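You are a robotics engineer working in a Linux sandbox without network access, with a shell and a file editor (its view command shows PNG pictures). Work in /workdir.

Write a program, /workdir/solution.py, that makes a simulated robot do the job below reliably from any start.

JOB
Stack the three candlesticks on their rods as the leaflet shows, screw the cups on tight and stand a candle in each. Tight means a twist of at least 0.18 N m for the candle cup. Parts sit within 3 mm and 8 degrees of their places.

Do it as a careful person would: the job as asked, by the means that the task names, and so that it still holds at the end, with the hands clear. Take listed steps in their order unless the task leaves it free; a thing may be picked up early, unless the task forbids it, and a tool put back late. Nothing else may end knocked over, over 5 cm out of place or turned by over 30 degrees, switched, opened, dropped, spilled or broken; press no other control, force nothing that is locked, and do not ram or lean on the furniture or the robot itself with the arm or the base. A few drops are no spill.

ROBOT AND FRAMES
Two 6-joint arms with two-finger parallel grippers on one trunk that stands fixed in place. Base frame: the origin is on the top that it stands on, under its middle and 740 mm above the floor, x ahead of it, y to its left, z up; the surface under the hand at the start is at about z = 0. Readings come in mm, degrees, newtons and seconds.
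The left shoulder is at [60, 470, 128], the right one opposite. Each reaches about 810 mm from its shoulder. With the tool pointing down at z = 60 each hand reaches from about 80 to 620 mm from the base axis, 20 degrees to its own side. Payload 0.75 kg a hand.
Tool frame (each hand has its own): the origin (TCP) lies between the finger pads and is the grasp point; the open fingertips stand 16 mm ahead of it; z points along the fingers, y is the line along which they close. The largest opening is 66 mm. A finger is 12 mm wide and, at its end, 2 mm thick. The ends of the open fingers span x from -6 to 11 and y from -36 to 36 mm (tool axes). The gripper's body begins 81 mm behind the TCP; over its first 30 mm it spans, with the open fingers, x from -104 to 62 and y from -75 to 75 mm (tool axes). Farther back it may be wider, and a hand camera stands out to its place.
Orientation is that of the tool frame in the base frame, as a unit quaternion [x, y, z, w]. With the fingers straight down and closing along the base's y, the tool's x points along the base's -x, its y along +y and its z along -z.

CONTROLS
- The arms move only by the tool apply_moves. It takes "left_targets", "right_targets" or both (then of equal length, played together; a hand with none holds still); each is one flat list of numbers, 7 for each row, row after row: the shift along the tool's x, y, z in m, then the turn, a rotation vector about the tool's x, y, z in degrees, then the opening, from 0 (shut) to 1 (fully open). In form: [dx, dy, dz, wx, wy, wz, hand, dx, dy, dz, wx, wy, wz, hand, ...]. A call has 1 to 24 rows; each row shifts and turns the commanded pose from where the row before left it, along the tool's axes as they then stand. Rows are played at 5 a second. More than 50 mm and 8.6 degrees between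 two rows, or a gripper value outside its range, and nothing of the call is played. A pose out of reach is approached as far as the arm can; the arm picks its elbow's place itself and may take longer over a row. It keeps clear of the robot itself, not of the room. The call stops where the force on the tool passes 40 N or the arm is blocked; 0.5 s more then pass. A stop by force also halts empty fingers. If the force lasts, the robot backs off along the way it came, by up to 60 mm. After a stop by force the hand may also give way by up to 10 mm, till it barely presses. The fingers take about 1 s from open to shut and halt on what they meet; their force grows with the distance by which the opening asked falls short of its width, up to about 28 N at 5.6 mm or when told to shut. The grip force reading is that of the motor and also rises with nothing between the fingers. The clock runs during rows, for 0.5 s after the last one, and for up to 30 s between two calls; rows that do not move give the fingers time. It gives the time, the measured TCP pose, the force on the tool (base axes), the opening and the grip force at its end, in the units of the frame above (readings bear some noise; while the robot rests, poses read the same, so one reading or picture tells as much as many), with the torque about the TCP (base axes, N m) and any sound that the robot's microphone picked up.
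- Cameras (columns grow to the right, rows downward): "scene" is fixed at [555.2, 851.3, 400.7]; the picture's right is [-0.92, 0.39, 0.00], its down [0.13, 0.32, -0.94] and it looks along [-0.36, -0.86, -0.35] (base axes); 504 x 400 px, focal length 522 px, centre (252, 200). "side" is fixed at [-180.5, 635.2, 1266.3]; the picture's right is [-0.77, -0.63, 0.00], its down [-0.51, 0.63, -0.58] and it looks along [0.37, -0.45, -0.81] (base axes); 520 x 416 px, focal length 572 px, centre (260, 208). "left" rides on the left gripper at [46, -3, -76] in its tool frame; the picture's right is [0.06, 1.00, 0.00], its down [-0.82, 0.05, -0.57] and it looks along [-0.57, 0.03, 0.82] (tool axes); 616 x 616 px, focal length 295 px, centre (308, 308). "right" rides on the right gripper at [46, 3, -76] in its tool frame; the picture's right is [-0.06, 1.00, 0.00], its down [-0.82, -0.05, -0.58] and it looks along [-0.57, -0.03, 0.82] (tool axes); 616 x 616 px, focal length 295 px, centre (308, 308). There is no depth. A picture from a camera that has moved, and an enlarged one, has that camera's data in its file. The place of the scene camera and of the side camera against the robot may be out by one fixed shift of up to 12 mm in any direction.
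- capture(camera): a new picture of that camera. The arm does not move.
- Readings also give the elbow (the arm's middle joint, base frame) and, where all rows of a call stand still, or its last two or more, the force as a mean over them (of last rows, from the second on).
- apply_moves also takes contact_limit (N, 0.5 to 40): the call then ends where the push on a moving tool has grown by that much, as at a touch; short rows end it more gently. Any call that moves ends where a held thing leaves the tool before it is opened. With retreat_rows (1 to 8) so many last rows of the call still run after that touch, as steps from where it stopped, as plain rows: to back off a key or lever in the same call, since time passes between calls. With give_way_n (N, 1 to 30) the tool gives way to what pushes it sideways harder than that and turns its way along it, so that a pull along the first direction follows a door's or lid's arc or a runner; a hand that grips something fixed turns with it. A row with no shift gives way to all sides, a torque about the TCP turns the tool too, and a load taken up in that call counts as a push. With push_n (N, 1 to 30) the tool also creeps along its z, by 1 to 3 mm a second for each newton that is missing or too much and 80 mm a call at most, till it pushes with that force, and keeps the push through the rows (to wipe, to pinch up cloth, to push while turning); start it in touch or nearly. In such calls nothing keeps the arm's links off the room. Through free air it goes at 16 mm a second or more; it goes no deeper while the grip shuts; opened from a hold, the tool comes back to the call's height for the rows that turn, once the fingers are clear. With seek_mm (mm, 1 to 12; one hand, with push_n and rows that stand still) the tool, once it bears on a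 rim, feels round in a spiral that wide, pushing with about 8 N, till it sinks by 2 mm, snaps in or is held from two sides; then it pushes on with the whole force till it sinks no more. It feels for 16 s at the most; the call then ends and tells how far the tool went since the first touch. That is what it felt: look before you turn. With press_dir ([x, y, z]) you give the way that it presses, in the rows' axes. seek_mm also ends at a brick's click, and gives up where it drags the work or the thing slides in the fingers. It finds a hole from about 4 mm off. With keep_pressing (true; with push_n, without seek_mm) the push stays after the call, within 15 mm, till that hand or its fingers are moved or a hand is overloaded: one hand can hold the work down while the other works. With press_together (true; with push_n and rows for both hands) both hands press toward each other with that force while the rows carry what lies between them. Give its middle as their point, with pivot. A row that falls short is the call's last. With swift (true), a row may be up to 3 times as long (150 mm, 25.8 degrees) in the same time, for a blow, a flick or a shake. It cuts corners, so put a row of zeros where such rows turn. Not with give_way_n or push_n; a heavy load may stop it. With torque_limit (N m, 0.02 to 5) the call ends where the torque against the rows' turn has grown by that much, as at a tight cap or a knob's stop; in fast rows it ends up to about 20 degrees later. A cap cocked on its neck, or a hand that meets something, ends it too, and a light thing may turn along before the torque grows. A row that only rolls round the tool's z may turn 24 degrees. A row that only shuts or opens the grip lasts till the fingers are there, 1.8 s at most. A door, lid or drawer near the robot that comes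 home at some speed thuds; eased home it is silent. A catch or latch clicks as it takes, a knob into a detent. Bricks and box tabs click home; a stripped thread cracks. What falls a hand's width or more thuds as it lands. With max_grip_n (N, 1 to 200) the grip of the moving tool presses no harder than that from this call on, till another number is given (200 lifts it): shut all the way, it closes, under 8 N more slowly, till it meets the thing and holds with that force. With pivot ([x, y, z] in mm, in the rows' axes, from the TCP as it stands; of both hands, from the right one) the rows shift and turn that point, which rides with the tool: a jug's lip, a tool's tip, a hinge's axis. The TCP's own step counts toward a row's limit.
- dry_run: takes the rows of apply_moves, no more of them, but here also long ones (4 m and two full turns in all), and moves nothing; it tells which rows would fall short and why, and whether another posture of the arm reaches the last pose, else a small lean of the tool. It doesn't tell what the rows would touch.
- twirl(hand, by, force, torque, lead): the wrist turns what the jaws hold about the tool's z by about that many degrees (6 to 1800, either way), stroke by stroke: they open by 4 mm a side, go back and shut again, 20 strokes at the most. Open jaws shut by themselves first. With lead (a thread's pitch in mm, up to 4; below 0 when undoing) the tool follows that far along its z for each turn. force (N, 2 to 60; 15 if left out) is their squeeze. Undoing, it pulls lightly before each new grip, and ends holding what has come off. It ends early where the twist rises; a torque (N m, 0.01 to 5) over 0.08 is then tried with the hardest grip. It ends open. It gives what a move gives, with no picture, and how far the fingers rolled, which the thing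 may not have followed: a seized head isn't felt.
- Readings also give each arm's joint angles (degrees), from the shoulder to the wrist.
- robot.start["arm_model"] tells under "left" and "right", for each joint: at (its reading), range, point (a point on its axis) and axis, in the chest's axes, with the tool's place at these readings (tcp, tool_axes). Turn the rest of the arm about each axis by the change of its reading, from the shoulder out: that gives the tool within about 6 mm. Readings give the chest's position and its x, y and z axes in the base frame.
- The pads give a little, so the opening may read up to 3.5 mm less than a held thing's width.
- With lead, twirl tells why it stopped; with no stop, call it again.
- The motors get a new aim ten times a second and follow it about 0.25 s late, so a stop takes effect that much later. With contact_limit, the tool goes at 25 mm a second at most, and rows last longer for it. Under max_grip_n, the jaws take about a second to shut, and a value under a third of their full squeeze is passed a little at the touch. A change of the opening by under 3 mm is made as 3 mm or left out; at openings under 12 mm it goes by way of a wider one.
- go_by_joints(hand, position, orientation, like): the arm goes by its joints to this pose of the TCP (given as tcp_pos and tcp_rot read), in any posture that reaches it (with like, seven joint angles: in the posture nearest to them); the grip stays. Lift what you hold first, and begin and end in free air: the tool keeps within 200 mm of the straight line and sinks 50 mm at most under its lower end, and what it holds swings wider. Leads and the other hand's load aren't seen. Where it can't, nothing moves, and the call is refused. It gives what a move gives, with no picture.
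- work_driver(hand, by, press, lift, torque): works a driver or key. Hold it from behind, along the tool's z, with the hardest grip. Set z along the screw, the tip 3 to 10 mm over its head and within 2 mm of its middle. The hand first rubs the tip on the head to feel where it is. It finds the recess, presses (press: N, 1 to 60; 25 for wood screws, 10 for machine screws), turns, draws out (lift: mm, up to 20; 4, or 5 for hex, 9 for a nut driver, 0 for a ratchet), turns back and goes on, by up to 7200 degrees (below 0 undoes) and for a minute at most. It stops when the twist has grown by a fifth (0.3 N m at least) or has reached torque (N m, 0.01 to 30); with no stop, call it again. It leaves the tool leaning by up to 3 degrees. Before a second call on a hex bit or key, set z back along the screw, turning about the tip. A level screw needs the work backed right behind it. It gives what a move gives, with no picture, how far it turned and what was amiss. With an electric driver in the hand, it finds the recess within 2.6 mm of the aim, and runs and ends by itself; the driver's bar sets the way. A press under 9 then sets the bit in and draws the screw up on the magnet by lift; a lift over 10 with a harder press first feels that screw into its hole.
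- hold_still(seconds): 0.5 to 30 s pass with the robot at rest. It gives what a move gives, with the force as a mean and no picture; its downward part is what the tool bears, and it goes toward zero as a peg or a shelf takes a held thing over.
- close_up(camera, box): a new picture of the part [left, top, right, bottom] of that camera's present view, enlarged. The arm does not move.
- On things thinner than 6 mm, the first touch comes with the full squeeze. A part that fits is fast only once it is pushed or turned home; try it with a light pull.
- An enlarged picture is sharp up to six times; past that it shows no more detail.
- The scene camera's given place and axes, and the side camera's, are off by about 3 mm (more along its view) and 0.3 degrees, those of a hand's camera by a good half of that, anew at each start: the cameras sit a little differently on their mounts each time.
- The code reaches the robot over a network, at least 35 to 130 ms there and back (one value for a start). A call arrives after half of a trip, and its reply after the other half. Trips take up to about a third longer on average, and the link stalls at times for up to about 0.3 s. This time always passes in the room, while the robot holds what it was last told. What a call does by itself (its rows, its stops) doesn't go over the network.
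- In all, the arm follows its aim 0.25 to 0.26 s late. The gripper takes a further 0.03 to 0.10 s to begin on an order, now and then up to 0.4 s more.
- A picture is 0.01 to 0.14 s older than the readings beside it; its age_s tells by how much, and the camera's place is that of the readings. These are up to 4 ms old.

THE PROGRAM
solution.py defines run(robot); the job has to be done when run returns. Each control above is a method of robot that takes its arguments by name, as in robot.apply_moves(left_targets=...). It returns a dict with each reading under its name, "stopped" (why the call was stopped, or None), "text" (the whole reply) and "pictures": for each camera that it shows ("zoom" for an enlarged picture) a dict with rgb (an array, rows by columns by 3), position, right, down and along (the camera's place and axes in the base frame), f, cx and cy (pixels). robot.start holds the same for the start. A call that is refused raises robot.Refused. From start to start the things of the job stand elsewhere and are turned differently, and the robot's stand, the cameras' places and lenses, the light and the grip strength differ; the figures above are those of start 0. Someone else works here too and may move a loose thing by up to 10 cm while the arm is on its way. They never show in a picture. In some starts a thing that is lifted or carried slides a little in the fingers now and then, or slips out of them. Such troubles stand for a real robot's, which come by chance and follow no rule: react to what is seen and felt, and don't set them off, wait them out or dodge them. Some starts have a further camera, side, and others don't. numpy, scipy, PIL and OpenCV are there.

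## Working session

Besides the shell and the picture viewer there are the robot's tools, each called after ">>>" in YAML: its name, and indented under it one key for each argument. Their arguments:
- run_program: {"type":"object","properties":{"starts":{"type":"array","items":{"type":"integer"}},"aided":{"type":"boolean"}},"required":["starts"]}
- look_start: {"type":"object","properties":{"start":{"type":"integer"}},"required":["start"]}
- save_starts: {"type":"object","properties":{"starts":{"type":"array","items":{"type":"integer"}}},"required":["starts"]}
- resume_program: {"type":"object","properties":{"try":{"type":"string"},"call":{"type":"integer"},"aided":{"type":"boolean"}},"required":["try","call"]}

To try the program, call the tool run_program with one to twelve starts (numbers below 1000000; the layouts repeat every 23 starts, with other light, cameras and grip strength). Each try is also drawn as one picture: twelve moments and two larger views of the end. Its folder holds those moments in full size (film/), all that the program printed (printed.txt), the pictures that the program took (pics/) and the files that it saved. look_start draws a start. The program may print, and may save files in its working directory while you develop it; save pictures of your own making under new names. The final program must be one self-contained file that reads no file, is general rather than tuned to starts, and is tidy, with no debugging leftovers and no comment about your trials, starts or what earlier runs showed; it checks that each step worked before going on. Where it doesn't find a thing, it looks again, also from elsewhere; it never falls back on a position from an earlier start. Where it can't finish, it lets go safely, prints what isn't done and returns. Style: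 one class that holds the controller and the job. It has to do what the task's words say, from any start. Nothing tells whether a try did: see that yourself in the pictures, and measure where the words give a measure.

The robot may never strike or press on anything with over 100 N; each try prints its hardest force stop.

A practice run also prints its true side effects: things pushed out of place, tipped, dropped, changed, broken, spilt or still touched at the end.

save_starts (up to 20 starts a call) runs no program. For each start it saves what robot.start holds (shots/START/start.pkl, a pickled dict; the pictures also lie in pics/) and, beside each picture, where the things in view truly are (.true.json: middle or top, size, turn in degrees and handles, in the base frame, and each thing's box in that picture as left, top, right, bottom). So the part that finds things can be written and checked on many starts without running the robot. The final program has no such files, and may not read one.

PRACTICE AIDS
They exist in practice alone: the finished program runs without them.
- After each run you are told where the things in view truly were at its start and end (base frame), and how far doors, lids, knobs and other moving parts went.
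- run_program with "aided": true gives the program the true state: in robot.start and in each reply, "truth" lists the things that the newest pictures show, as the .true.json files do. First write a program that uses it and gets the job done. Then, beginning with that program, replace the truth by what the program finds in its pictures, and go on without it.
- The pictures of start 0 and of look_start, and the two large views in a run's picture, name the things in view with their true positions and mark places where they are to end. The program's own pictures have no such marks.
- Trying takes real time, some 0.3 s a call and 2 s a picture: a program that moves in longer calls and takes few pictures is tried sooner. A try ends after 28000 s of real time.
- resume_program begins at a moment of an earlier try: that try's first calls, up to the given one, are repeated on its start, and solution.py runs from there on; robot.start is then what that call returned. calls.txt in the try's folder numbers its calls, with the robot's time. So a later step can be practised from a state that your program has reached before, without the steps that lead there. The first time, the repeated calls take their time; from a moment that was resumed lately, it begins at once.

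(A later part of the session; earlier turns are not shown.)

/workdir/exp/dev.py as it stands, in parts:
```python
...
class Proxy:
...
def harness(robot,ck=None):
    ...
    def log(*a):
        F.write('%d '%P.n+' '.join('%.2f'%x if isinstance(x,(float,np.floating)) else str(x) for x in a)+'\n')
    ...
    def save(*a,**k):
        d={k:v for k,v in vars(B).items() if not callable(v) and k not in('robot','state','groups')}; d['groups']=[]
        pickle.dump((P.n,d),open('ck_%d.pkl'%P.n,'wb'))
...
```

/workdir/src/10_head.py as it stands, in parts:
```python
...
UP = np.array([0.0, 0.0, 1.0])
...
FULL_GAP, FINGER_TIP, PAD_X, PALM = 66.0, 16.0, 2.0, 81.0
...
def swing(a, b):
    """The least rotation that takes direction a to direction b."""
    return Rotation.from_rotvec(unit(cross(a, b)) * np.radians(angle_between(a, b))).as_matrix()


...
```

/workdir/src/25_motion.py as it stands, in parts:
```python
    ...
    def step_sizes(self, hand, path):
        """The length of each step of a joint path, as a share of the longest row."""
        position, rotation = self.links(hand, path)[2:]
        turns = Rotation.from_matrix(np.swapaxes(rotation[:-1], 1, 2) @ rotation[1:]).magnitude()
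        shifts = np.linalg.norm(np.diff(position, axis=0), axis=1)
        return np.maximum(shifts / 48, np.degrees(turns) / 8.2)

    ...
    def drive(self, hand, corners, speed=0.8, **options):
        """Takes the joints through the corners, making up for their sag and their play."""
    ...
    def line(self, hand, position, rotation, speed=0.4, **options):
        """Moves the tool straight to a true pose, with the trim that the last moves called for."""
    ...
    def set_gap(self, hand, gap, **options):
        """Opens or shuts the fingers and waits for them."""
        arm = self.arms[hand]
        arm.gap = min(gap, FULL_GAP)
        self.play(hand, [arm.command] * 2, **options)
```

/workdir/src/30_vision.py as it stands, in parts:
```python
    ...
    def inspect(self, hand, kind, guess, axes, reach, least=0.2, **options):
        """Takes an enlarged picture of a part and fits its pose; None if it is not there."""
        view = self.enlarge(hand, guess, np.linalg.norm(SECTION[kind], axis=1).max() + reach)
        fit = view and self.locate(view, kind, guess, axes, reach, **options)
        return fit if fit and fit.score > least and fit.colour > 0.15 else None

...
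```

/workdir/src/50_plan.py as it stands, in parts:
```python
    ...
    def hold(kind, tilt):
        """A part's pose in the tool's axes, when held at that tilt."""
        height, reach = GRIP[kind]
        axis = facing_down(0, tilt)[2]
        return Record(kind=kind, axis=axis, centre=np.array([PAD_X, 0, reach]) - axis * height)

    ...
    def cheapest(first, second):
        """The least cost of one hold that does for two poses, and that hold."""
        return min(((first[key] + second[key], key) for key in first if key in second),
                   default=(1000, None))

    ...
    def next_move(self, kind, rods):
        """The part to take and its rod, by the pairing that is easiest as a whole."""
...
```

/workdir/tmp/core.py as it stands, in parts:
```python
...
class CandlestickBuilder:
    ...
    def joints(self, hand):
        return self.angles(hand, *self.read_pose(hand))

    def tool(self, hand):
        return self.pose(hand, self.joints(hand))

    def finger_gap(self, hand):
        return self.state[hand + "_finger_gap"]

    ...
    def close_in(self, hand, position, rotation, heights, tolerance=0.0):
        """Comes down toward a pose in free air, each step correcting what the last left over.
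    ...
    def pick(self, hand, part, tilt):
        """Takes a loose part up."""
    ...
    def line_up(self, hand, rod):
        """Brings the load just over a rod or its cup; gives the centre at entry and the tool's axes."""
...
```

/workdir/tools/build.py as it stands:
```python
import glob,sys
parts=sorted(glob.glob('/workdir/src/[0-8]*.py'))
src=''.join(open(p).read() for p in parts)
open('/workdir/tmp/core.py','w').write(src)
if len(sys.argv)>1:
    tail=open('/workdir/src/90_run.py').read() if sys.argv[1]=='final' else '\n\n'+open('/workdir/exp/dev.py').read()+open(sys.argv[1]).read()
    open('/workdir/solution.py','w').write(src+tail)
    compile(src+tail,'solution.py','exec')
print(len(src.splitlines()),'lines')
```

```bash
cd /workdir && cat src/55_find.py src/60_handle.py src/70_job.py src/90_run.py exp/dev.py exp/e2.py exp/e3.py
```

```text
    # ---- Finding things ------------------------------------------------------------------

    def vantages(self, point, height, hands=SIDE):
        """Postures that show a point from close by, each next one from a new side."""
        options = []
        for hand, tilt in product(hands, (0, 20, 35)):
            load = self.hold("disc", tilt)
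            ways = self.ways(hand, load, point + UP * height, UP, 0, self.obstacles())
            options += [way for way in ways if way.cost < 9]
        chosen = []
        for way in options:
            way.eye = way.position + way.rotation @ self.arms[way.hand].eye
        while options and len(chosen) < 3:
            chosen.append(min(options, key=lambda way: way.cost + sum(
                20 * np.exp(-np.linalg.norm(way.eye - other.eye) / 35) for other in chosen)))
        return chosen

    def sight_rod(self, hand, rod, reach):
        return self.inspect(hand, "rod", rod.tip, [UP], reach, upright=True, scales=(1,))

    def measure_rods(self):
        """Sights the rods' tips from several sides, and calibrates the arms on them too."""
        groups = [Record(kind="rod", centre=rod.tip, axis=UP, sightings=[]) for rod in self.rods]
        for hand, (rod, group) in product(SIDE, zip(self.rods, groups)):
            for way in self.vantages(rod.tip, 45, [hand]):
                self.travel(hand, way.q)
                group.sightings += filter(None, [self.sight_rod(hand, rod, 9)])
        groups = [group for group in groups if len(group.sightings) > 1]
        self.adjust(self.groups + groups)
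        for rod, group in product(self.rods, groups):
            if np.linalg.norm(group.centre - rod.tip) < 20:
                rod.tip = group.centre

    def adopt(self, sighting):
        """Takes a part that was seen into the list of loose parts."""
        part = Record(kind=sighting.kind, misses=0)
        self.note(part, sighting)
        self.parts.append(part)
        return part

    @staticmethod
    def note(part, sighting):
        """Takes over a part's pose, as upright or as lying level if it nearly is."""
        part.centre, part.axis = sighting.centre, sighting.axis
        if part.axis[2] > np.cos(np.radians(4)):
            part.axis = UP
        elif abs(part.axis[2]) < np.sin(np.radians(3)):
            part.axis = unit(part.axis * [1, 1, 0])

    def forget(self, part):
        self.parts = [other for other in self.parts if other is not part]

    def missing(self, kind):
        known = self.parts + [part for rod in self.rods for part in rod.stack]
        return COUNT[kind] - sum(part.kind == kind for part in known)

    def survey(self):
        """Looks the table over, calibrates the arms and finds the parts and the rods."""
        views, sightings = [], []
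        for hand in SIDE:
            self.sync(hand)
            self.park(hand)
        for hand in SIDE:
            first = []
            for lookout in LOOKOUTS[-1::-3]:
                self.travel(hand, self.lookout(hand, *lookout))
                first.append(self.capture(hand))
            self.calibrate_camera(hand, first)
            for lookout in LOOKOUTS:
                self.travel(hand, self.lookout(hand, *lookout))
                views.append(self.capture(hand))
                sightings += self.spot(views[-1], COUNT)
        groups = self.calibrate_arms(sightings)
        self.map_table(views)
        if not self.map_plank(views):
            raise RuntimeError("the plank was not found")
        for group in groups:
            if group.support > 0.25 and self.missing(group.kind) > 0 and self.plausible(group):
                self.groups.append(group)
                self.adopt(group)
        self.measure_rods()
        for part, group in zip(self.parts, self.groups):
            self.note(part, group)
        for group in groups:
            if self.missing(group.kind) > 0 and self.plausible(group):
                self.search([group.kind], group.centre, everywhere=False)
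        self.search([kind for kind in COUNT if self.missing(kind) > 0])

    def search(self, kinds, near=None, everywhere=True):
        """Looks for missing parts, first near a point and then from all the lookouts."""
        postures = [(way.hand, way.q) for height in (120, 190) if near is not None
                    for way in self.vantages(near * [1, 1, 0], height)[:2 + everywhere]]
        for hand, lookout in product(SIDE, LOOKOUTS * everywhere):
            shifted = lookout + self.random.uniform(-1, 1, 5) * [25, 25, 0, 25, 0] - [0, 0, 25, 0, 0]
            goal = self.lookout(hand, *shifted)
            while self.clearance(hand, goal[None], FULL_GAP, self.obstacles())[0][0] < 25:
                goal = self.raised(hand, goal, 30)
            postures.append((hand, goal))
        for hand, goal in postures:
            kinds = [kind for kind in kinds if self.missing(kind) > 0]
            if not kinds:
                return
            self.travel(hand, goal)
            if self.arms[hand].gap < FULL_GAP:
                self.set_gap(hand, FULL_GAP)
            prisms = self.obstacles()
            unknown = self.spot(self.capture(hand), kinds, lambda p: distances(p, prisms).min() > 0)
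            for fit in unknown:
                if fit.score > 0.28 and self.missing(fit.kind) > 0 and self.plausible(fit):
                    self.adopt(fit)

    # ---- Picking up and setting down -----------------------------------------------------

    def holds(self, hand, kind):
        return -8 < self.finger_gap(hand) - 2 * RADIUS[kind] < 4

    def close_in(self, hand, position, rotation, heights, tolerance=0.0):
        """Comes down toward a pose in free air, each step correcting what the last left over.

        From the third step on it ends as soon as the tool is in line within the tolerance.
        """
        arm, out = self.arms[hand], self.way_out(rotation)
        for number, height in enumerate(heights):
            if self.line(hand, position + out * height, rotation):
                self.recover(hand)
                raise RuntimeError(f"the {hand} hand met something")
            miss = self.tool(hand)[0] - position - out * height
            if number >= 2 and np.hypot(miss[0], miss[1]) < tolerance:
                return
            if np.linalg.norm(miss) > 0.4:
                arm.trim = arm.trim - np.clip(0.75 * miss, -3, 3)

    def withdraw(self, hand, rise):
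        """Lifts the hand straight off what is between its fingers."""
        arm = self.arms[hand]
        position, rotation = self.pose(hand, arm.aim)
        position = np.append((position - arm.trim)[:2], self.tool(hand)[0][2])
        if self.line(hand, position + self.way_out(rotation) * rise, rotation):
            self.recover(hand)

    def look_again(self, hand, part):
        """Measures a loose part anew; it is forgotten if it is gone."""
        axes = np.vstack([part.axis, self.postures(part.kind)])
        fit = (self.inspect(hand, part.kind, part.centre, cone(part.axis, 9, 7), 10, least=0.3)
               or self.inspect(hand, part.kind, part.centre, axes, 22, least=0.26))
        if not fit:
            self.forget(part)
            self.search([part.kind], part.centre)
            raise RuntimeError(f"a {part.kind} was not where it had been")
        if part.kind in REVERSIBLE and fit.axis[2] < 0.3 and fit.axis @ part.axis < 0:
            fit.axis = -fit.axis
        self.note(part, fit)

    def pick(self, hand, part, tilt):
        """Takes a loose part up."""
        load, kind = self.hold(part.kind, tilt), part.kind
        for _ in range(3):
            ways = self.ways(hand, load, part.centre, part.axis, HOVER, self.obstacles(part))
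            if not ways:
                raise RuntimeError(f"the {hand} hand cannot come at a {kind}")
            self.arms[hand].gap = self.opening(kind)
            self.travel(hand, ways[0].above)
            centre, axis = part.centre, part.axis
            self.look_again(hand, part)
            if np.linalg.norm(part.centre - centre) < 7 and angle_between(part.axis, axis) < 8:
                break
        position, rotation = self.carrying(load, part.centre, part.axis, ways[0].rotation)
        self.close_in(hand, position, rotation, (24, 8, 0))
        self.set_gap(hand, 0)
        if not self.holds(hand, kind):
            self.set_gap(hand, self.opening(kind))
            self.withdraw(hand, HOVER)
            self.look_again(hand, part)
            raise RuntimeError(f"the fingers missed a {kind}")
        position, rotation = self.tool(hand)
        load.centre = (part.centre - position) @ rotation * [1, 0, 1]
        self.arms[hand].load = load
        self.forget(part)
        self.withdraw(hand, HOVER)
        self.measure_load(hand)

    def measure_load(self, hand):
        """Looks at how the load sits in the fingers."""
        load = self.arms[hand].load
        position, rotation = self.tool(hand)
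        centre, axis = position + rotation @ load.centre, rotation @ load.axis
        axes = [rotation @ turn(1, np.radians(lean)) @ load.axis for lean in range(-24, 25, 6)]
        fit = self.inspect(hand, load.kind, centre, axes, 7, scales=(0.96, 1, 1.04))
        if fit:
            load.centre = (fit.centre - fit.view.tcp) @ fit.view.tool
            load.axis = fit.axis @ fit.view.tool * np.sign(fit.axis @ axis)
        elif not self.holds(hand, load.kind):
            self.arms[hand].load = None
            raise RuntimeError(f"a {load.kind} slipped out of the {hand} hand")

    def let_go(self, hand):
        arm = self.arms[hand]
        self.set_gap(hand, self.opening(arm.load.kind))
        arm.load = None

    def set_down(self, hand, centre, axis):
        """Puts the load down on a free spot."""
        load = self.arms[hand].load
        ways = self.ways(hand, load, centre, axis, HOVER / 2, self.obstacles())
        if not ways:
            raise RuntimeError(f"the {hand} hand cannot set a {load.kind} down")
        self.travel(hand, ways[0].above)
        self.measure_load(hand)
        position, rotation = self.carrying(load, centre, axis, ways[0].rotation)
        self.close_in(hand, position, rotation, (12, 5))
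        self.line(hand, position - UP * 1.5, rotation, 0.15)
        self.let_go(hand)
        part = self.adopt(Record(kind=load.kind, centre=centre, axis=axis))
        self.withdraw(hand, HOVER)
        return part

    # ---- Putting parts on the rods -------------------------------------------------------

    def shows(self, hand, points):
        """Which points, given in tool axes, the camera sees past the load and the fingers."""
        arm, load = self.arms[hand], self.arms[hand].load
        sight = arm.eye + (points[:, None] - arm.eye) * np.linspace(0.1, 1, 40)[:, None]
        along = (sight - load.centre) @ load.axis
        aside = np.linalg.norm(cross(sight - load.centre, load.axis), axis=-1)
        behind = (abs(along) < HALF[load.kind] + 1) & (aside < RADIUS[load.kind] + 6)
        balls = self.finger_balls(2 * RADIUS[load.kind])
        apart = np.linalg.norm(sight[:, :, None] - balls[:, :3], axis=-1) - balls[:, 3]
        return ~behind.any(1) & (apart.min((1, 2)) > 7)

    def peek(self, hand, rod, like):
        """A posture near the way onto a rod from which the camera sees the rod's top."""
        load = self.arms[hand].load
        entry = self.seat(load.kind, rod)[1]
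        position, rotation = self.carrying(load, entry, UP, like)
        offsets = np.array(list(product(range(-60, 41, 10), range(-50, 51, 10), range(12, 61, 8))))
        offsets = offsets @ frame(UP, -rotation[:, 0] + rotation[:, 2]).T
        q, usable = self.solve(hand, position + offsets, rotation)
        points = (entry - UP * HALF[load.kind] - position - offsets) @ rotation
        sight = unit((points - self.arms[hand].eye) @ rotation.T)
        cost = np.linalg.norm(offsets, axis=1) + 50 * np.hypot(*sight.T[:2]) / -sight[:, 2]
        options = np.nonzero(usable & self.shows(hand, points))[0]
        if not len(options):
            return self.solve(hand, position + UP * 14, rotation)[0]
        options = options[np.argsort(cost[options])][:60]
        free = self.clearance(hand, q[options], 2 * RADIUS[load.kind], self.obstacles(), load)[0]
        return q[options[np.argmin(cost[options] + 10 * np.maximum(11 - free, 0))]]

    def find_top(self, hand, rod):
        """Where the top of a rod, or of the cup on it, is seen to be."""
        if rod.top > rod.tip[2]:
            centre = self.on_axis(rod, rod.top - HALF["cup"])
            fit = self.inspect(hand, "cup", centre, [UP], 6, upright=True)
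            return fit and fit.centre + UP * HALF["cup"]
        fit = self.sight_rod(hand, rod, 6)
        if not fit:
            return None
        ray = fit.centre - fit.view.eye
        return fit.view.eye + ray * (rod.tip[2] - fit.view.eye[2]) / ray[2]

    def load_centre(self, hand):
        position, rotation = self.tool(hand)
        return position + rotation @ self.arms[hand].load.centre

    def lower(self, hand, start, depth, rotation):
        """Lowers the load from a centre, with a light push if it sticks; gives how far it sank."""
        origin, asked, sunk = start - rotation @ self.arms[hand].load.centre, 0.0, 0.0
        while sunk < depth - 1.5:
            further = min(asked + (7 if sunk < 5 else 22), sunk + 22, depth + min(asked - sunk, 9))
            if further < asked + 1:
                break
            asked = further
            stopped = self.line(hand, origin - UP * asked, rotation, 0.17)
            sunk = start[2] - self.load_centre(hand)[2]
            if stopped:
                return sunk
        if asked > sunk + 4:
            self.line(hand, origin - UP * (sunk + 2), rotation)
        return sunk

    def line_up(self, hand, rod):
        """Brings the load just over a rod or its cup; gives the centre at entry and the tool's axes."""
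        load = self.arms[hand].load
        ways = self.fitting_ways(hand, load, rod)
        if not ways:
            raise RuntimeError(f"the {hand} hand cannot bring a {load.kind} to its rod")
        self.travel(hand, self.peek(hand, rod, ways[0].rotation))
        self.measure_load(hand)
        top = self.find_top(hand, rod)
        if top is None:
            raise RuntimeError("a rod was not where it had been")
        rod.tip = np.append(top[:2], rod.tip[2])
        entry = top + UP * HALF[load.kind]
        position, rotation = self.carrying(load, entry, UP, ways[0].rotation)
        self.close_in(hand, position, rotation, (12, 8, 5, 3.8, 2.6, 1.5), 0.7)
        return entry, rotation

    def put_on(self, hand, rod):
        """Threads the load onto a rod, or stands it in the rod's cup, and checks that it sits."""
        load = self.arms[hand].load
        rest = self.seat(load.kind, rod)[0][2]
        for _ in range(4):
            entry, rotation = self.line_up(hand, rod)
            depth = entry[2] - max(rest + 0.5, self.lowest_release(load, rod))
            sunk = self.lower(hand, entry, depth, rotation)
            if sunk > min(depth - 3, 9):
                break
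            self.withdraw(hand, 15 + max(sunk, 0))
        else:
            raise RuntimeError(f"a {load.kind} would not go on")
        self.let_go(hand)
        self.withdraw(hand, max(sunk + 22, HOVER))
        self.check_seat(hand, load.kind, rod)

    def check_seat(self, hand, kind, rod):
        """Looks whether a part sits in its place, and if so counts it as on the rod."""
        rest = self.seat(kind, rod)[0]
        fit = self.inspect(hand, kind, rest, cone(UP, 6, 6), 6)
        if not fit or np.linalg.norm(fit.centre - rest) > 4:
            raise RuntimeError(f"a {kind} does not sit in its place")
        rod.stack.append(Record(kind=kind, height=rest[2]))
        rod.top = rest[2] + HALF[kind]

    # ---- The job -------------------------------------------------------------------------

    def move_one(self, kind, rods):
        """Takes one part of a kind to one of the rods, or to a spot on the way there."""
        if not any(part.kind == kind for part in self.parts):
            self.search([kind])
        if not any(part.kind == kind for part in self.parts):
            raise RuntimeError(f"no loose {kind} was found")
        part, rod, picking, fitting = self.next_move(kind, rods)
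        cost, key = self.cheapest(picking, fitting)
        spot = None
        if cost > 25:
            relay_cost, relay_key, *relay_spot = self.relay(part, picking, fitting)
            if relay_cost + 10 < cost:
                key, spot = relay_key, relay_spot
        part.misses += 1
        if key is None:
            raise RuntimeError(f"a {kind} is out of reach")
        hand, tilt = key
        self.pick(hand, part, tilt)
        if spot:
            self.set_down(hand, *spot)
        elif kind == "cup":
            self.screw_on(hand, rod)
        else:
            self.put_on(hand, rod)

    def do_step(self, kind, numbers):
        """Does one step of the leaflet."""
        for _ in range(7 * len(numbers)):
            rods = [self.rods[i] for i in numbers
                    if all(part.kind != kind for part in self.rods[i].stack)]
            if not rods:
                return
            if kind == "candle":
                rods = [rod for rod in rods if rod is not self.rods[1]] or rods
            self.move_one(kind, rods)


def run(robot):
    cv2.setNumThreads(1)
    CandlestickBuilder(robot).build()
import pickle,time,os,json,traceback
np.set_printoptions(precision=1,suppress=True,linewidth=220)
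VERBOSE=0
class Proxy:
    def __init__(s,robot): s.r=robot; s.n=0; s.start=robot.start; s.Refused=robot.Refused; s.log=None
    def __getattr__(s,name):
        f=getattr(s.r,name)
        def call(**k):
            s.n+=1
            try: r=f(**k)
            except s.Refused as e: s.log('REFUSED',name,str(e)[:200]); raise
            if 'out of reach' in r['text']: s.log('SHORT',[l for l in r['text'].splitlines() if 'out of reach' in l][0][40:200])
            if r.get('stopped'): s.log('STOP',name,r['stopped'][:200])
            if 'ound' in r['text'] and name!='dry_run':
                for l in r['text'].splitlines():
                    if 'sound' in l.lower(): s.log('SOUND',l[:150])
            if name=='twirl': s.log('TWIRL',{a:b for a,b in k.items() if a!='hand'},' | '.join(l for l in r['text'].splitlines() if not l.startswith(('left_','right_','chest','clock')))[:400])
            return r
        return call
def harness(robot,ck=None):
    cv2.setNumThreads(1)
    P=Proxy(robot); F=open('log.txt','w',buffering=1); tiles=[]; t0=time.time()
    def log(*a):
        F.write('%d '%P.n+' '.join('%.2f'%x if isinstance(x,(float,np.floating)) else str(x) for x in a)+'\n')
    P.log=log
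    if ck:
        B=CandlestickBuilder.__new__(CandlestickBuilder); P.n,d=pickle.load(open(ck,'rb')); B.__dict__.update(d); B.robot=P; B.state=robot.start
    else: B=CandlestickBuilder(P)
    B.log=log
    def wrap(name,before=None,after=None):
        f=getattr(B,name,None)
        if f is None: return
        def g(*a,**k):
            if before: before(*a,**k)
            try: r=f(*a,**k)
            except RuntimeError as e:
                if not getattr(e,'told',0): e.told=1; log('SETBACK',name,e)
                raise
            if after: after(r,*a,**k)
            return r
        setattr(B,name,g)
    last={}
    wrap('locate',after=lambda r,*a,**k:last.update(fit=r))
    def insp(r,hand,kind,guess,*a,**k):
        s=last.pop('fit',None)
        if s is None: return log('  inspect',kind,'out of view')
        log('  inspect',kind,'OK' if r else 'REJECTED','sc',s.score,'col',s.colour,'at',s.centre,'d',s.centre-guess,'tilt %.1f'%angle_between(s.axis,UP))
        v=s.view; size=220; px=B.outline(v,s.kind,s.centre,s.axis,2 if kind=='rod' else 3)[1]; u=(px.min(0)+px.max(0))/2; k=size/2/max(np.abs(px-u).max()*1.3,16)
        im=cv2.resize(cv2.warpAffine(v.rgb,np.array([[2*k,0,size-2*k*(u[0]-.5)-.5],[0,2*k,size-2*k*(u[1]-.5)-.5]]),(2*size,2*size)),(size,size),interpolation=cv2.INTER_AREA)
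        for p in (px-u)*k+size/2-.5: cv2.circle(im,tuple(int(x*16) for x in p),10,(0,80,255) if r else (255,0,0),-1,cv2.LINE_AA,4)
        cv2.putText(im,'%d %s %.2f'%(P.n,kind,s.score),(2,12),0,.45,(255,0,255),1,cv2.LINE_AA); os.makedirs('tiles',exist_ok=True); cv2.imwrite('tiles/%04d.jpg'%P.n,im[:,:,::-1])
    wrap('inspect',before=lambda *a,**k:last.clear(),after=insp)
    def save(*a,**k):
        d={k:v for k,v in vars(B).items() if not callable(v) and k not in('robot','state','groups')}; d['groups']=[]
        pickle.dump((P.n,d),open('ck_%d.pkl'%P.n,'wb'))
    wrap('move_one',before=lambda kind,rods:(save(),log('MOVE',kind,'t=%.0f real=%.0f cpu=%.0f'%(B.state['clock'],time.time()-t0,time.process_time()))))
    wrap('pick',before=lambda h,p,t:log('pick',h,p.kind,p.centre,p.axis,'tilt',t),after=lambda r,h,p,t:log('  gap',B.finger_gap(h)))
    def ml(r,h):
        l=B.arms[h].load; log('  load',l.centre,'t %.1f y %.1f'%(np.degrees(np.arctan2(-l.axis[0],-l.axis[2])),np.degrees(l.axis[1])))
    wrap('measure_load',after=ml)
    wrap('set_down',before=lambda h,c,a:log('set_down',h,c,a))
    wrap('line_up',after=lambda r,h,rod:log('  lined',r[0],'off',B.load_centre(h)-r[0]))
    wrap('lower',after=lambda r,h,s,d,R,**k:log('  lower',d,'sunk',r,'off',B.load_centre(h)-s,'F',np.array(B.state[h+'_force'])))
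    wrap('search',before=lambda kinds,near=None,**k:kinds and log('search',kinds,near))
    wrap('adopt',after=lambda r,s:log('  adopt',r.kind,r.centre,r.axis))
    wrap('measure_rods',after=lambda r:log('rods',[x.tip for x in B.rods]))
    for n in('put_on','screw_on','check_seat','look_again','recover','go','survey'): wrap(n)
    def mp(r,views):
        st=[]
        for v in views:
            im,c=B.flatten(v,v.rgb,20); im[~c]=np.nan; st.append(im)
        import warnings; warnings.simplefilter('ignore')
        last['plan']=B.planim=np.nan_to_num(np.nanmedian(st,0)).astype(np.uint8)
    def drawmap(*a):
        im=B.__dict__.pop('planim')
        for pr in [*B.obstacles(),B.mat]:
            pr=pr.copy(); pr[2]=999; im[abs(distances(np.dstack([B.cells,0*B.cells[...,0]]),pr)[...,0])<1.3]=(0,0,255)
        cv2.imwrite('map.png',im.transpose(1,0,2)[::-1,::-1,::-1])
    wrap('map_table',after=mp); wrap('survey',after=drawmap)
    def ln(r,h,p,R=None,*a,**k):
        if VERBOSE: log('     line miss',B.tool(h)[0]-p,'trim',B.arms[h].trim,B.arms[h].heading.astype(int),'F',np.array(B.state[h+'_force']))
    wrap('line',after=ln)
    B.save=save
    return B
def run(robot):
    B=harness(robot)
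    try:
        B.survey()
        for kind,nums in STEPS[:6]: B.do_step(kind,nums)
    except Exception as e: B.log(traceback.format_exc()); print(repr(e))
    B.save()
VERBOSE=1
def run(robot):
    B=harness(robot,'/workdir/runs/017_start0/ck_670.pkl'); h='right'; rod=B.rods[2]; P=B.robot
    def st(tag): 
        p,R=B.tool(h); B.log(tag,'cup',B.load_centre(h)-entry,'tcp',p-entry,'q',np.degrees(B.joints(h)),'gap',B.finger_gap(h),'F',B.state[h+'_force'],'T',B.state[h+'_wrist_torque'])
    try:
        entry,R=B.line_up(h,rod); st('lined')
        B.lower(h,entry,11,R); st('lowered')
        for k in range(5):
            B.state=P.twirl(hand=h,by=720,lead=1.25,torque=0.25); st('twirl')
            if k==0: B.log(B.state['text'])
            B.inspect(h,'cup',entry-UP*(3+2*k),cone(UP,6,6),8)
        r=P.capture(camera='scene'); B.log(list(r))
    except Exception as e: B.log(traceback.format_exc()); print(repr(e))
```

```bash
cd /workdir && cat runs/019_start0/log.txt | cut -c1-420; ls runs/019_start0; cat runs/019_start0/calls.txt | tail -20 | cut -c1-300
```

```text
672   inspect cup OK sc 0.40 col 0.85 at [ 328.9 -141.1  151. ] d [-0.  -0.1  0.1] tilt 0.9
672   load [ 2.7 -0.1 12.1] t -0.0 y -0.3
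673   inspect rod OK sc 0.44 col 1.00 at [ 320.4 -161.2  130.6] d [-0.1 -0.5  0.8] tilt 0.0
674      line miss [-0.7  0.3 -0.6] trim [0. 0. 0.] [-1 -1  1  1 -1 -1] F [ 9.7 12.8  3.5]
675      line miss [0.1 0.6 0.6] trim [ 0.5 -0.2  0.4] [-1  1  1  1 -1 -1] F [-0.2  1.2  5.6]
676      line miss [ 0.8 -0.2  0.4] trim [ 0.4 -0.7  0. ] [-1  1  1  1 -1 -1] F [-0.6  1.5  5. ]
677      line miss [ 0.2 -0.6 -0.5] trim [-0.2 -0.6 -0.3] [ 1  1  1  1 -1  1] F [2.2 2.  5.5]
677   lined [ 320.4 -161.   145.7] off [ 0.2 -0.6  3.3]
677 lined cup [ 0.2 -0.6  3.3] tcp [-0.   2.1 15.4] q [ 50.   10.5  89.1  -3.   83.9 -42.4] gap 31.40 F [2.2, 2.0, 5.5] T [-0.32, 0.16, 0.05]
678      line miss [-0.2 -0.6  3.5] trim [-0.2 -0.6 -0.3] [ 1  1  1  1 -1  1] F [ 4.6  4.  15.6]
679      line miss [-0.5 -0.1  9.6] trim [-0.2 -0.6 -0.3] [ 1  1  1  1 -1  1] F [ 1.9  2.1 22.6]
680      line miss [-0.3  0.8 11.9] trim [-0.2 -0.6 -0.3] [ 1  1  1  1 -1  1] F [ 0.3  1.1 23.9]
681      line miss [-1.3  0.   4.7] trim [-0.2 -0.6 -0.3] [ 1 -1 -1  1  1  1] F [-4.  -4.4 -6.3]
681   lower 11 sunk 8.18 off [-1.2  0.1 -5.5] F [-4.  -4.4 -6.3]
681 lowered cup [-1.2  0.1 -5.5] tcp [-1.5  2.8  6.7] q [ 50.2  10.3  91.1  -2.9  81.4 -42.3] gap 31.00 F [-4.0, -4.4, -6.3] T [0.25, -0.21, 0.02]
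682 STOP twirl the force on the tool changed by as much as was asked; the commanded pose is now the measured one
682 TWIRL {'by': 720, 'lead': 1.25, 'torque': 0.25} stopped: the force on the tool changed by as much as was asked; the commanded pose is now the measured one | fingers rolled: 293.0 | strokes: 3
682 twirl cup [-2.9 -0.2 10.7] tcp [-0.7 -1.8 22.9] q [49.5  9.5 89.1 -2.5 84.7 85. ] gap 66.00 F [4.3, 5.6, 1.9] T [-0.13, 0.13, -0.04]
682 clock: 943.1
left_tcp_pos: [264.2, 468.6, 293.0]
left_tcp_rot: [0.014, 0.999, 0.027, 0.026]
left_force: [0.6, -0.2, 0.4]
left_wrist_torque: [-0.02, 0.01, -0.02]
left_finger_gap: 65.7
left_gripper_force: 0.0
left_joint angles: [3.5, -29.6, 0.0, 105.3, -3.2, 101.5, 1.1]
left_elbow: [-36.2, 476.0, 418.1]
right_tcp_pos: [322.2, -176.5, 170.1]
right_tcp_rot: [0.302, 0.953, -0.035, 0.009]
right_force: [4.3, 5.6, 1.9]
right_wrist_torque: [-0.13, 0.13, -0.04]
right_finger_gap: 66.0
right_gripper_force: 0.1
right_joint angles: [49.5, 9.5, 0.0, 89.1, -2.5, 84.7, 84.9]
right_elbow: [129.9, -388.0, 414.0]
chest position: [-0.1, -0.1, 128.1]
chest axes: [[1.0, 0.0, 0.0], [0.0, 1.0, 0.0], [0.0, 0.0, 1.0]]
stopped: the force on the tool changed by as much as was asked; the commanded pose is now the measured one
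fingers rolled: 293.0
strokes: 3
683   inspect cup OK sc 0.49 col 0.84 at [ 318.2 -162.8  141.5] d [-2.2 -1.7 -1.3] tilt 0.3
684 TWIRL {'by': 720, 'lead': 1.25, 'torque': 0.25} fingers rolled: 200.0 | strokes: 4
684 twirl cup [ 2.3 -3.4 -4.9] tcp [ 0.8 -5.8  7.2] q [ 48.6   9.5  92.1  -1.6  81.5 174.9] gap 66.00 F [2.0, 1.5, 4.6] T [-0.16, 0.24, 0.13]
685   inspect cup OK sc 0.42 col 0.84 at [ 320.3 -163.5  140.9] d [-0.1 -2.4  0.2] tilt 0.4
686 TWIRL {'by': 720, 'lead': 1.25, 'torque': 0.25} fingers rolled: 3.0 | strokes: 3
686 twirl cup [ 2.2 -7.9 -8.8] tcp [  0.8 -10.2   3.4] q [ 47.9   9.5  92.8  -1.1  81.5 174.9] gap 66.00 F [-0.2, 0.5, -0.2] T [-0.05, -0.03, 0.05]
687   inspect cup OK sc 0.41 col 0.83 at [ 322.5 -164.8  140.8] d [ 2.1 -3.8  2. ] tilt 0.4
688 TWIRL {'by': 720, 'lead': 1.25, 'torque': 0.25} fingers rolled: 6.0 | strokes: 3
688 twirl cup [  1.1 -11.8 -16.3] tcp [ -0.1 -14.2  -4.2] q [ 47.3   9.6  94.3  -0.5  80.6 174.9] gap 66.00 F [2.2, 3.0, 4.1] T [-0.11, 0.27, 0.1]
689   inspect cup OK sc 0.43 col 0.85 at [ 325.1 -165.8  140.9] d [ 4.7 -4.8  4.2] tilt 0.2
690 STOP twirl the grip shut on nothing
690 TWIRL {'by': 720, 'lead': 1.25, 'torque': 0.25} fingers rolled: 19.0 | strokes: 2 | stopped: the grip shut on nothing
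690 twirl cup [  2.2 -15.5 -24.8] tcp [  1.7 -18.1 -12.6] q [ 46.9  10.2  95.   -0.8  80.1 158.9] gap 39.60 F [1.3, 0.1, 6.7] T [-0.01, -0.01, 0.01]
691   inspect cup OK sc 0.36 col 0.89 at [ 321.6 -167.3  140.8] d [ 1.3 -6.2  6. ] tilt 0.4
692 ['stopped', 'text', 'taken', 'pictures']
calls.txt
film
film.png
log.txt
pics
printed.txt
solution.py
tiles
673 880.4 s close_up
674 882.0 s apply_moves
675 883.5 s apply_moves
676 884.9 s apply_moves
677 886.3 s apply_moves
678 887.9 s apply_moves
679 889.3 s apply_moves
680 890.7 s apply_moves
681 892.1 s apply_moves
682 943.1 s twirl
683 943.2 s close_up
684 1013.3 s twirl
685 1013.4 s close_up
686 1078.6 s twirl
687 1078.7 s close_up
688 1143.2 s twirl
689 1143.4 s close_up
690 1200.3 s twirl
691 1200.4 s close_up
692 1200.6 s capture
```

View /workdir/start0/pics/000_scene.png

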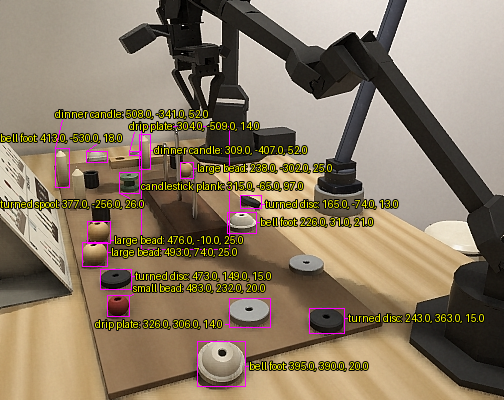

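```bash
cd /workdir
python3 - <<'EOF'
import re
p='src/25_motion.py'; s=open(p).read()
s=s.replace("""        return np.maximum(shifts / 48, np.degrees(turns) / 8.2)""","""        rolls_only = abs(np.diff(path[:, :5], axis=0)).max(1) < 1e-9
        return np.maximum(shifts / 48, np.degrees(turns) / np.where(rolls_only, 23, 8.2))""")
open(p,'w').write(s)
p='src/50_plan.py'; s=open(p).read()
s=s.replace("""        return Record(kind=kind, axis=axis, centre=np.array([PAD_X, 0, reach]) - axis * height)""","""        pad = np.array([0 if kind == "cup" else PAD_X, 0, reach])
        return Record(kind=kind, axis=axis, centre=pad - axis * height)""")
open(p,'w').write(s)
EOF
cat > exp/e4.py <<'EOF'
VERBOSE=0
def run(robot):
    B=harness(robot,'/workdir/runs/017_start0/ck_662.pkl'); P=B.robot
    np.set_printoptions(precision=2)
    def st(tag):
        p,R=B.tool(h); a=B.arms[h]
        B.log(tag,'tcp',p-entry,'q6 %.1f lag %.2f'%(np.degrees(B.joints(h)[5]),np.degrees(a.command[5]-B.joints(h)[5])),'gap',B.finger_gap(h),'F',B.state[h+'_force'],'T',B.state[h+'_wrist_torque'],'t',B.state['clock'])
    def roll(deg,speed,**k):
        q=B.arms[h].aim.copy(); q[5]=np.radians(deg); return B.drive(h,[q],speed,**k)
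    def see(c):
        fit=B.inspect(h,'cup',c,[UP],5,upright=True); p,R=B.tool(h)
        B.log('     in tool',(fit.centre-p)@R,'base',fit.centre-entry,'tool z',R[:,2]); return fit.centre
    try:
        part,rod,picking,fitting=B.next_move('cup',B.rods)
        h,tilt=B.cheapest(picking,fitting)[1]
        B.pick(h,part,tilt)
        entry,R=B.line_up(h,rod); st('lined')
        load=B.arms[h].load
        B.line(h,entry-R@load.centre-UP*8,R,0.17); st('lowered'); c=see(entry-UP*3)
        for g in (20,80,120,165):
            roll(g,0.5,torque_limit=0.2); st('roll'); c=see(c)
        B.save()
        for k in range(3):
            B.set_gap(h,46); st('open'); c=see(c)
            for g in (75,-15,-105,-165) if k==0 else (-165,):
                roll(g,0.95); st('back'); c=see(c)
            R=B.tool(h)[1]; R=swing(R[:,2],-UP)@R
            B.close_in(h,c+UP*13,R,(2,1,0.5,0,0),0.5); st('centred'); c=see(c)
            B.set_gap(h,0); st('shut'); c=see(c)
            for g in (-55,55,165) if k==0 else (165,):
                roll(g,0.95,torque_limit=0.2); st('roll'); c=see(c)
            B.save()
    except Exception as e: B.log(traceback.format_exc()); print(repr(e))
EOF
python3 tools/build.py exp/e4.py
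```

```text
1528 lines
```

>>> resume_program:
  try: "017_start0"
  call: 662

```text
start 0: the program ran to its end; ended at 959 s after 74 calls; force stops 0; side effects: sticks cup2 is still touched; picture: runs/020_start0/film.png
truly, at the start (base frame, mm): candlestick plank middle [315.0, -65.0, 97.0], turned -90.0 degrees; bell foot middle [413.0, -530.0, 18.0], turned -44.0 degrees; large bead middle [238.0, -302.0, 25.0], turned 130.0 degrees; turned disc middle [165.0, -74.0, 13.0], turned 90.0 degrees; drip plate middle [304.0, -509.0, 14.0], turned 77.0 degrees; dinner candle middle [309.0, -407.0, 52.0], turned 34.0 degrees; bell foot middle [395.0, 390.0, 20.0], turned -93.0 degrees; turned spool middle [377.0, -256.0, 26.0], turned -154.0 degrees; large bead middle [476.0, -10.0, 25.0], turned 37.0 degrees; turned disc middle [473.0, 149.0, 15.0], turned -55.0 degrees; small bead middle [483.0, 232.0, 20.0], turned 134.0 degrees; drip plate middle [326.0, 306.0, 14.0], turned 39.0 degrees; dinner candle middle [508.0, -341.0, 52.0], turned -71.0 degrees; bell foot middle [226.0, 31.0, 21.0], turned -3.0 degrees; large bead middle [493.0, 74.0, 25.0], turned -100.0 degrees; turned disc middle [243.0, 363.0, 15.0], turned 11.0 degrees
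truly, at the end (base frame, mm): candlestick plank middle [315.0, -66.0, 97.0], turned -90.0 degrees; bell foot middle [315.0, -65.0, 53.0], turned 58.0 degrees; large bead middle [315.0, -66.0, 115.0], turned 95.0 degrees; turned disc middle [315.0, -166.0, 103.0], turned -18.0 degrees; drip plate middle [315.0, -166.0, 114.0], turned 62.0 degrees; dinner candle middle [309.0, -407.0, 52.0], turned 34.0 degrees; bell foot middle [315.0, 34.0, 53.0], turned 147.0 degrees; turned spool middle [315.0, -66.0, 82.0], turned 166.0 degrees; large bead middle [315.0, -165.0, 81.0], turned 18.0 degrees; turned disc middle [315.0, -66.0, 137.0], turned -44.0 degrees; small bead middle [315.0, -66.0, 154.0], turned 86.0 degrees; drip plate middle [315.0, 34.0, 114.0], turned 6.0 degrees; dinner candle middle [508.0, -341.0, 52.0], turned -71.0 degrees; bell foot middle [315.0, -166.0, 53.0], turned -137.0 degrees; large bead middle [315.0, 34.0, 81.0], turned -124.0 degrees; turned disc middle [315.0, 34.0, 103.0], turned -18.0 degrees
```

```bash
cd /workdir && cat runs/020_start0/log.txt | sed 's/inspect cup OK/ins/' | cut -c1-200
```

```text
662 pick right cup [464.17 -84.09  25.27] [0. 0. 1.] tilt 0
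664   ins sc 0.47 col 0.82 at [464.07 -84.54  27.69] d [-0.1  -0.44  2.42] tilt 0.3
670   ins sc 0.44 col 0.82 at [463.66 -86.27  73.05] d [ 0.06 -0.3  -0.24] tilt 0.4
670   load [ 0.03 -0.2  12.46] t -0.1 y 0.2
670   gap 31.40
672   ins sc 0.41 col 0.80 at [ 319.33 -140.01  158.39] d [ 0.02 -0.03  0.  ] tilt 0.4
672   load [ 0.06 -0.22 12.46] t -0.0 y 0.3
673   inspect rod OK sc 0.47 col 1.00 at [ 320.19 -161.39  130.85] d [-0.35 -0.68  1.12] tilt 0.0
676   lined [ 320.22 -161.14  145.74] off [ 0.41 -0.46  5.12]
676 lined tcp [ 0.24 -0.35 17.59] q6 -43.0 lag 0.11 gap 31.40 F [10.1, 11.0, 2.9] T [-0.29, 0.23, 0.06] t 885.10
677 lowered tcp [-0.12  0.01  8.45] q6 -42.9 lag 0.00 gap 31.40 F [5.7, 6.2, 16.4] T [-0.25, 0.33, -0.01] t 886.80
678   ins sc 0.42 col 0.82 at [ 320.24 -161.25  141.83] d [ 0.02 -0.11 -0.91] tilt 0.0
678      in tool [ 0.12 -0.13 12.35] base [ 0.02 -0.11 -3.91] tool z [ 0. -0. -1.]
679 roll tcp [-0.22  0.11  8.19] q6 20.0 lag 0.19 gap 31.40 F [2.3, 2.2, 11.2] T [-0.18, 0.06, 0.09] t 889.30
680   ins sc 0.41 col 0.77 at [ 319.96 -161.21  141.59] d [-0.28  0.03 -0.24] tilt 0.0
680      in tool [ 0.17 -0.16 12.34] base [-0.26 -0.07 -4.15] tool z [ 0.  0. -1.]
681 roll tcp [-0.21  0.31  8.01] q6 79.6 lag 0.59 gap 31.40 F [-1.1, 0.7, 9.9] T [-0.16, -0.01, 0.01] t 891.90
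682   ins sc 0.43 col 0.85 at [ 319.84 -160.88  141.44] d [-0.12  0.34 -0.14] tilt 0.0
682      in tool [ 0.12 -0.19 12.3 ] base [-0.37  0.26 -4.29] tool z [ 0.  0. -1.]
683 roll tcp [-0.31  0.31  7.91] q6 119.9 lag 0.33 gap 31.40 F [-0.6, -0.4, 10.0] T [-0.21, -0.03, 0.07] t 894.00
684   ins sc 0.44 col 0.80 at [ 319.73 -160.74  141.38] d [-0.11  0.14 -0.06] tilt 0.0
684      in tool [ 0.11 -0.19 12.26] base [-0.49  0.4  -4.35] tool z [ 0.  0. -1.]
685 roll tcp [-0.2   0.31  7.72] q6 164.9 lag 0.32 gap 31.40 F [0.6, 0.7, 10.4] T [-0.18, -0.08, 0.07] t 896.20
686   ins sc 0.43 col 0.85 at [ 319.96 -160.67  141.22] d [ 0.22  0.07 -0.16] tilt 0.0
686      in tool [ 0.05 -0.13 12.23] base [-0.26  0.47 -4.51] tool z [ 0.  0. -1.]
687 open tcp [-0.88 -0.61  4.92] q6 165.2 lag -0.01 gap 46.20 F [2.3, 1.5, 5.7] T [-0.25, 0.2, 0.02] t 897.50
688   ins sc 0.43 col 0.82 at [ 320.05 -160.68  141.24] d [ 0.09 -0.01  0.01] tilt 0.0
688      in tool [1.3  0.17 9.42] base [-0.17  0.46 -4.5 ] tool z [-0. -0. -1.]
689 back tcp [-1.48 -0.32  3.31] q6 75.1 lag -0.30 gap 46.20 F [-1.0, 0.0, 3.2] T [-0.18, 0.1, -0.02] t 899.90
690   ins sc 0.45 col 0.82 at [ 319.7  -161.14  141.19] d [-0.35 -0.46 -0.05] tilt 0.0
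690      in tool [-0.75  0.75  7.85] base [-0.52  0.   -4.55] tool z [-0.01 -0.   -1.  ]
691 back tcp [-1.78 -0.82  2.24] q6 -14.9 lag -0.25 gap 46.20 F [-7.5, -7.5, -2.3] T [0.26, -0.25, 0.0] t 902.30
692   ins sc 0.43 col 0.83 at [ 319.91 -161.39  141.18] d [ 0.21 -0.25 -0.01] tilt 0.0
692      in tool [-1.24 -1.09  6.78] base [-0.31 -0.25 -4.55] tool z [-0.01 -0.01 -1.  ]
693 back tcp [-1.46 -0.72  1.76] q6 -105.1 lag -0.09 gap 46.20 F [-2.1, -1.8, 1.3] T [0.04, -0.08, -0.02] t 904.70
694   ins sc 0.44 col 0.84 at [ 320.12 -161.06  141.12] d [ 0.22  0.33 -0.06] tilt 0.0
694      in tool [ 0.9  -1.38  6.35] base [-0.1   0.08 -4.61] tool z [-0.01 -0.   -1.  ]
695 back tcp [-1.17 -0.62  1.53] q6 -165.0 lag -0.24 gap 46.20 F [-0.1, 0.2, 2.8] T [-0.16, 0.01, 0.04] t 906.60
696   ins sc 0.45 col 0.82 at [ 319.95 -160.85  141.13] d [-0.17  0.21  0.  ] tilt 0.0
696      in tool [ 1.32 -0.27  6.12] base [-0.27  0.29 -4.61] tool z [-0.01 -0.01 -1.  ]
701 centred tcp [ 1.22 -0.58 10.14] q6 -165.3 lag 0.71 gap 46.20 F [0.5, -1.1, -6.7] T [0.24, -0.28, 0.06] t 913.90
702   ins sc 0.44 col 0.83 at [ 320.25 -160.85  140.74] d [ 0.3  -0.   -0.38] tilt 0.0
702      in tool [-0.52 -1.4  15.13] base [ 0.03  0.29 -4.99] tool z [ 0. -0. -1.]
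703 shut tcp [ 0.33  0.32 10.61] q6 -165.0 lag 0.34 gap 31.40 F [6.3, 5.6, 0.3] T [-0.15, 0.41, 0.01] t 915.40
704   ins sc 0.41 col 0.83 at [ 320.29 -160.84  141.01] d [0.04 0.01 0.26] tilt 0.0
704      in tool [-0.26 -0.18 15.34] base [ 0.07  0.29 -4.73] tool z [ 0. -0. -1.]
705 roll tcp [ 0.23  0.22 10.84] q6 -55.2 lag 0.39 gap 31.40 F [2.7, 2.1, -0.5] T [-0.01, -0.15, 0.13] t 918.00
706   ins sc 0.43 col 0.87 at [ 320.56 -160.67  141.18] d [0.27 0.18 0.17] tilt 0.0
706      in tool [-0.24 -0.08 15.4 ] base [ 0.34  0.47 -4.56] tool z [ 0.01 -0.   -1.  ]
707 roll tcp [-0.9   0.82 10.74] q6 54.6 lag 0.64 gap 31.40 F [0.6, 1.4, -2.6] T [-0.05, -0.18, 0.09] t 920.60
708   ins sc 0.41 col 0.85 at [ 319.56 -160.5   140.92] d [-1.    0.17 -0.26] tilt 0.0
708      in tool [-0.22 -0.16 15.56] base [-0.66  0.64 -4.82] tool z [ 0.  0. -1.]
709 roll tcp [-1.45  1.32 10.82] q6 164.8 lag 0.37 gap 31.40 F [1.1, -0.3, -2.8] T [0.03, -0.2, 0.12] t 923.20
710   ins sc 0.41 col 0.85 at [ 318.59 -159.91  141.05] d [-0.97  0.59  0.14] tilt 0.0
710      in tool [-0.17 -0.18 15.5 ] base [-1.63  1.23 -4.68] tool z [ 0. -0. -1.]
711 open tcp [-1.62  1.52 11.19] q6 165.0 lag 0.19 gap 46.20 F [5.7, 7.3, -0.2] T [-0.33, 0.18, 0.02] t 924.50
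712   ins sc 0.44 col 0.82 at [ 318.26 -160.79  139.64] d [-0.33 -0.88 -1.41] tilt 0.0
712      in tool [-1.27  0.2  17.28] base [-1.96  0.35 -6.1 ] tool z [ 0.  0. -1.]
713 back tcp [-1.03  1.43 12.39] q6 -165.0 lag -0.20 gap 46.20 F [3.9, 5.4, -0.9] T [-0.09, 0.1, -0.01] t 929.10
714   ins sc 0.45 col 0.85 at [ 318.51 -160.82  139.81] d [ 0.24 -0.03  0.17] tilt 0.0
714      in tool [-1.3   0.53 18.3 ] base [-1.71  0.32 -5.92] tool z [ 0.01  0.   -1.  ]
717 centred tcp [-1.99  0.09  5.99] q6 -165.1 lag -0.31 gap 46.20 F [-4.7, -5.1, 0.2] T [0.08, -0.08, -0.02] t 933.50
718   ins sc 0.45 col 0.85 at [ 318.48 -160.77  140.14] d [-0.03  0.05  0.33] tilt 0.0
718      in tool [ 0.37 -0.12 11.59] base [-1.74  0.37 -5.6 ] tool z [ 0. -0. -1.]
719 shut tcp [-1.78 -0.01  5.88] q6 -165.2 lag -0.23 gap 31.40 F [-2.2, -0.8, 5.7] T [-0.09, -0.1, -0.02] t 935.10
720   ins sc 0.43 col 0.81 at [ 318.58 -160.88  140.09] d [ 0.1  -0.1  -0.04] tilt 0.0
720      in tool [ 0.29 -0.18 11.52] base [-1.64  0.26 -5.64] tool z [-0. -0. -1.]
721 roll tcp [-1.74  0.29  4.73] q6 165.0 lag 0.20 gap 31.40 F [-2.9, -5.1, -0.6] T [0.43, -0.03, 0.04] t 939.70
722   ins sc 0.44 col 0.82 at [ 318.46 -160.53  138.94] d [-0.12  0.35 -1.15] tilt 0.0
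722      in tool [ 0.29 -0.14 11.52] base [-1.76  0.61 -6.79] tool z [-0. -0. -1.]
723 open tcp [-1.25 -0.21  4.58] q6 165.0 lag 0.16 gap 46.20 F [-2.3, -2.4, -0.1] T [0.08, 0.03, 0.0] t 941.10
724   ins sc 0.45 col 0.82 at [ 318.37 -160.6   138.83] d [-0.09 -0.07 -0.12] tilt 0.0
724      in tool [ 0.44 -0.89 11.49] base [-1.85  0.54 -6.91] tool z [ 0. -0. -1.]
725 back tcp [-1.56 -0.81  4.6 ] q6 -165.0 lag -0.24 gap 46.20 F [-4.4, -5.6, -1.3] T [0.16, -0.07, -0.05] t 945.60
726   ins sc 0.47 col 0.83 at [ 318.43 -160.7   139.12] d [ 0.06 -0.1   0.29] tilt 0.0
726      in tool [ 0.58 -1.24 11.21] base [-1.79  0.44 -6.62] tool z [-0.   -0.01 -1.  ]
731 centred tcp [-2.48 -0.72  4.64] q6 -165.3 lag 0.09 gap 46.20 F [-1.7, -1.2, 0.7] T [0.1, -0.11, 0.02] t 952.90
732   ins sc 0.44 col 0.85 at [ 318.44 -160.72  138.74] d [ 0.01 -0.02 -0.37] tilt 0.0
732      in tool [ 1.27 -0.6  11.62] base [-1.78  0.42 -6.99] tool z [-0.   -0.01 -1.  ]
733 shut tcp [-2.78 -0.52  4.67] q6 -165.5 lag 0.21 gap 31.40 F [-6.3, -5.0, -0.9] T [0.27, -0.31, -0.05] t 954.20
734   ins sc 0.42 col 0.82 at [ 318.43 -160.81  138.72] d [-0.   -0.09 -0.02] tilt 0.0
734      in tool [ 1.34 -0.18 11.67] base [-1.78  0.33 -7.01] tool z [-0. -0. -1.]
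735 roll tcp [-1.1  -1.32  3.75] q6 164.9 lag 0.31 gap 31.40 F [-2.7, -4.6, 0.8] T [0.31, 0.09, 0.07] t 958.80
736   ins sc 0.44 col 0.85 at [ 319.62 -161.17  137.79] d [ 1.19 -0.36 -0.93] tilt 0.0
736      in tool [ 1.45 -0.13 11.69] base [-0.6  -0.03 -7.95] tool z [-0.   -0.01 -1.  ]
```

```bash
cd /workdir && ls runs/020_start0/*.pkl && cat > exp/e5.py <<'EOF'
VERBOSE=0
def run(robot):
    B=harness(robot,'/workdir/runs/020_start0/ck_736.pkl'); P=B.robot; h='right'; rod=B.rods[2]
    entry=np.array([320.22,-161.14,145.74]); c=entry+[-0.6,0,-7.95]
    np.set_printoptions(precision=2)
    def st(tag):
        p,R=B.tool(h); a=B.arms[h]
        B.log(tag,'tcp',p-entry,'q6 %.1f lag %.2f'%(np.degrees(B.joints(h)[5]),np.degrees(a.command[5]-B.joints(h)[5])),'gap',B.finger_gap(h),'F',B.state[h+'_force'],'T',B.state[h+'_wrist_torque'],'t',B.state['clock'])
    def roll(deg,speed,**k):
        q=B.arms[h].aim.copy(); q[5]=np.radians(deg); return B.drive(h,[q],speed,**k)
    def see(c):
        fit=B.inspect(h,'cup',c,[UP],5,upright=True); p,R=B.tool(h)
        B.log('     in tool',(fit.centre-p)@R,'base',fit.centre-entry); return fit.centre
    try:
        for k in range(3):
            B.set_gap(h,46); roll(-165,0.95); st('back'); c=see(c)
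            R=B.tool(h)[1]; R=swing(R[:,2],-UP)@R
            B.close_in(h,c+UP*12,R,(1,0.5,0),0.5); st('centred')
            B.set_gap(h,0); B.line(h,c+UP*7,R); st('shut')
            if k<2:
                roll(165,0.95,torque_limit=0.2); st('roll'); c=see(c)
                B.save()
            else:
                over=0
                for g in range(-155,166,10):
                    roll(g,0.3); st('fine')
                    over+=abs(B.state[h+'_wrist_torque'][2])>0.22
                    if over>4: break
                c=see(c)
    except Exception as e: B.log(traceback.format_exc()); print(repr(e))
EOF
python3 tools/build.py exp/e5.py
```

```text
runs/020_start0/ck_686.pkl
runs/020_start0/ck_710.pkl
runs/020_start0/ck_722.pkl
runs/020_start0/ck_736.pkl
1528 lines
```

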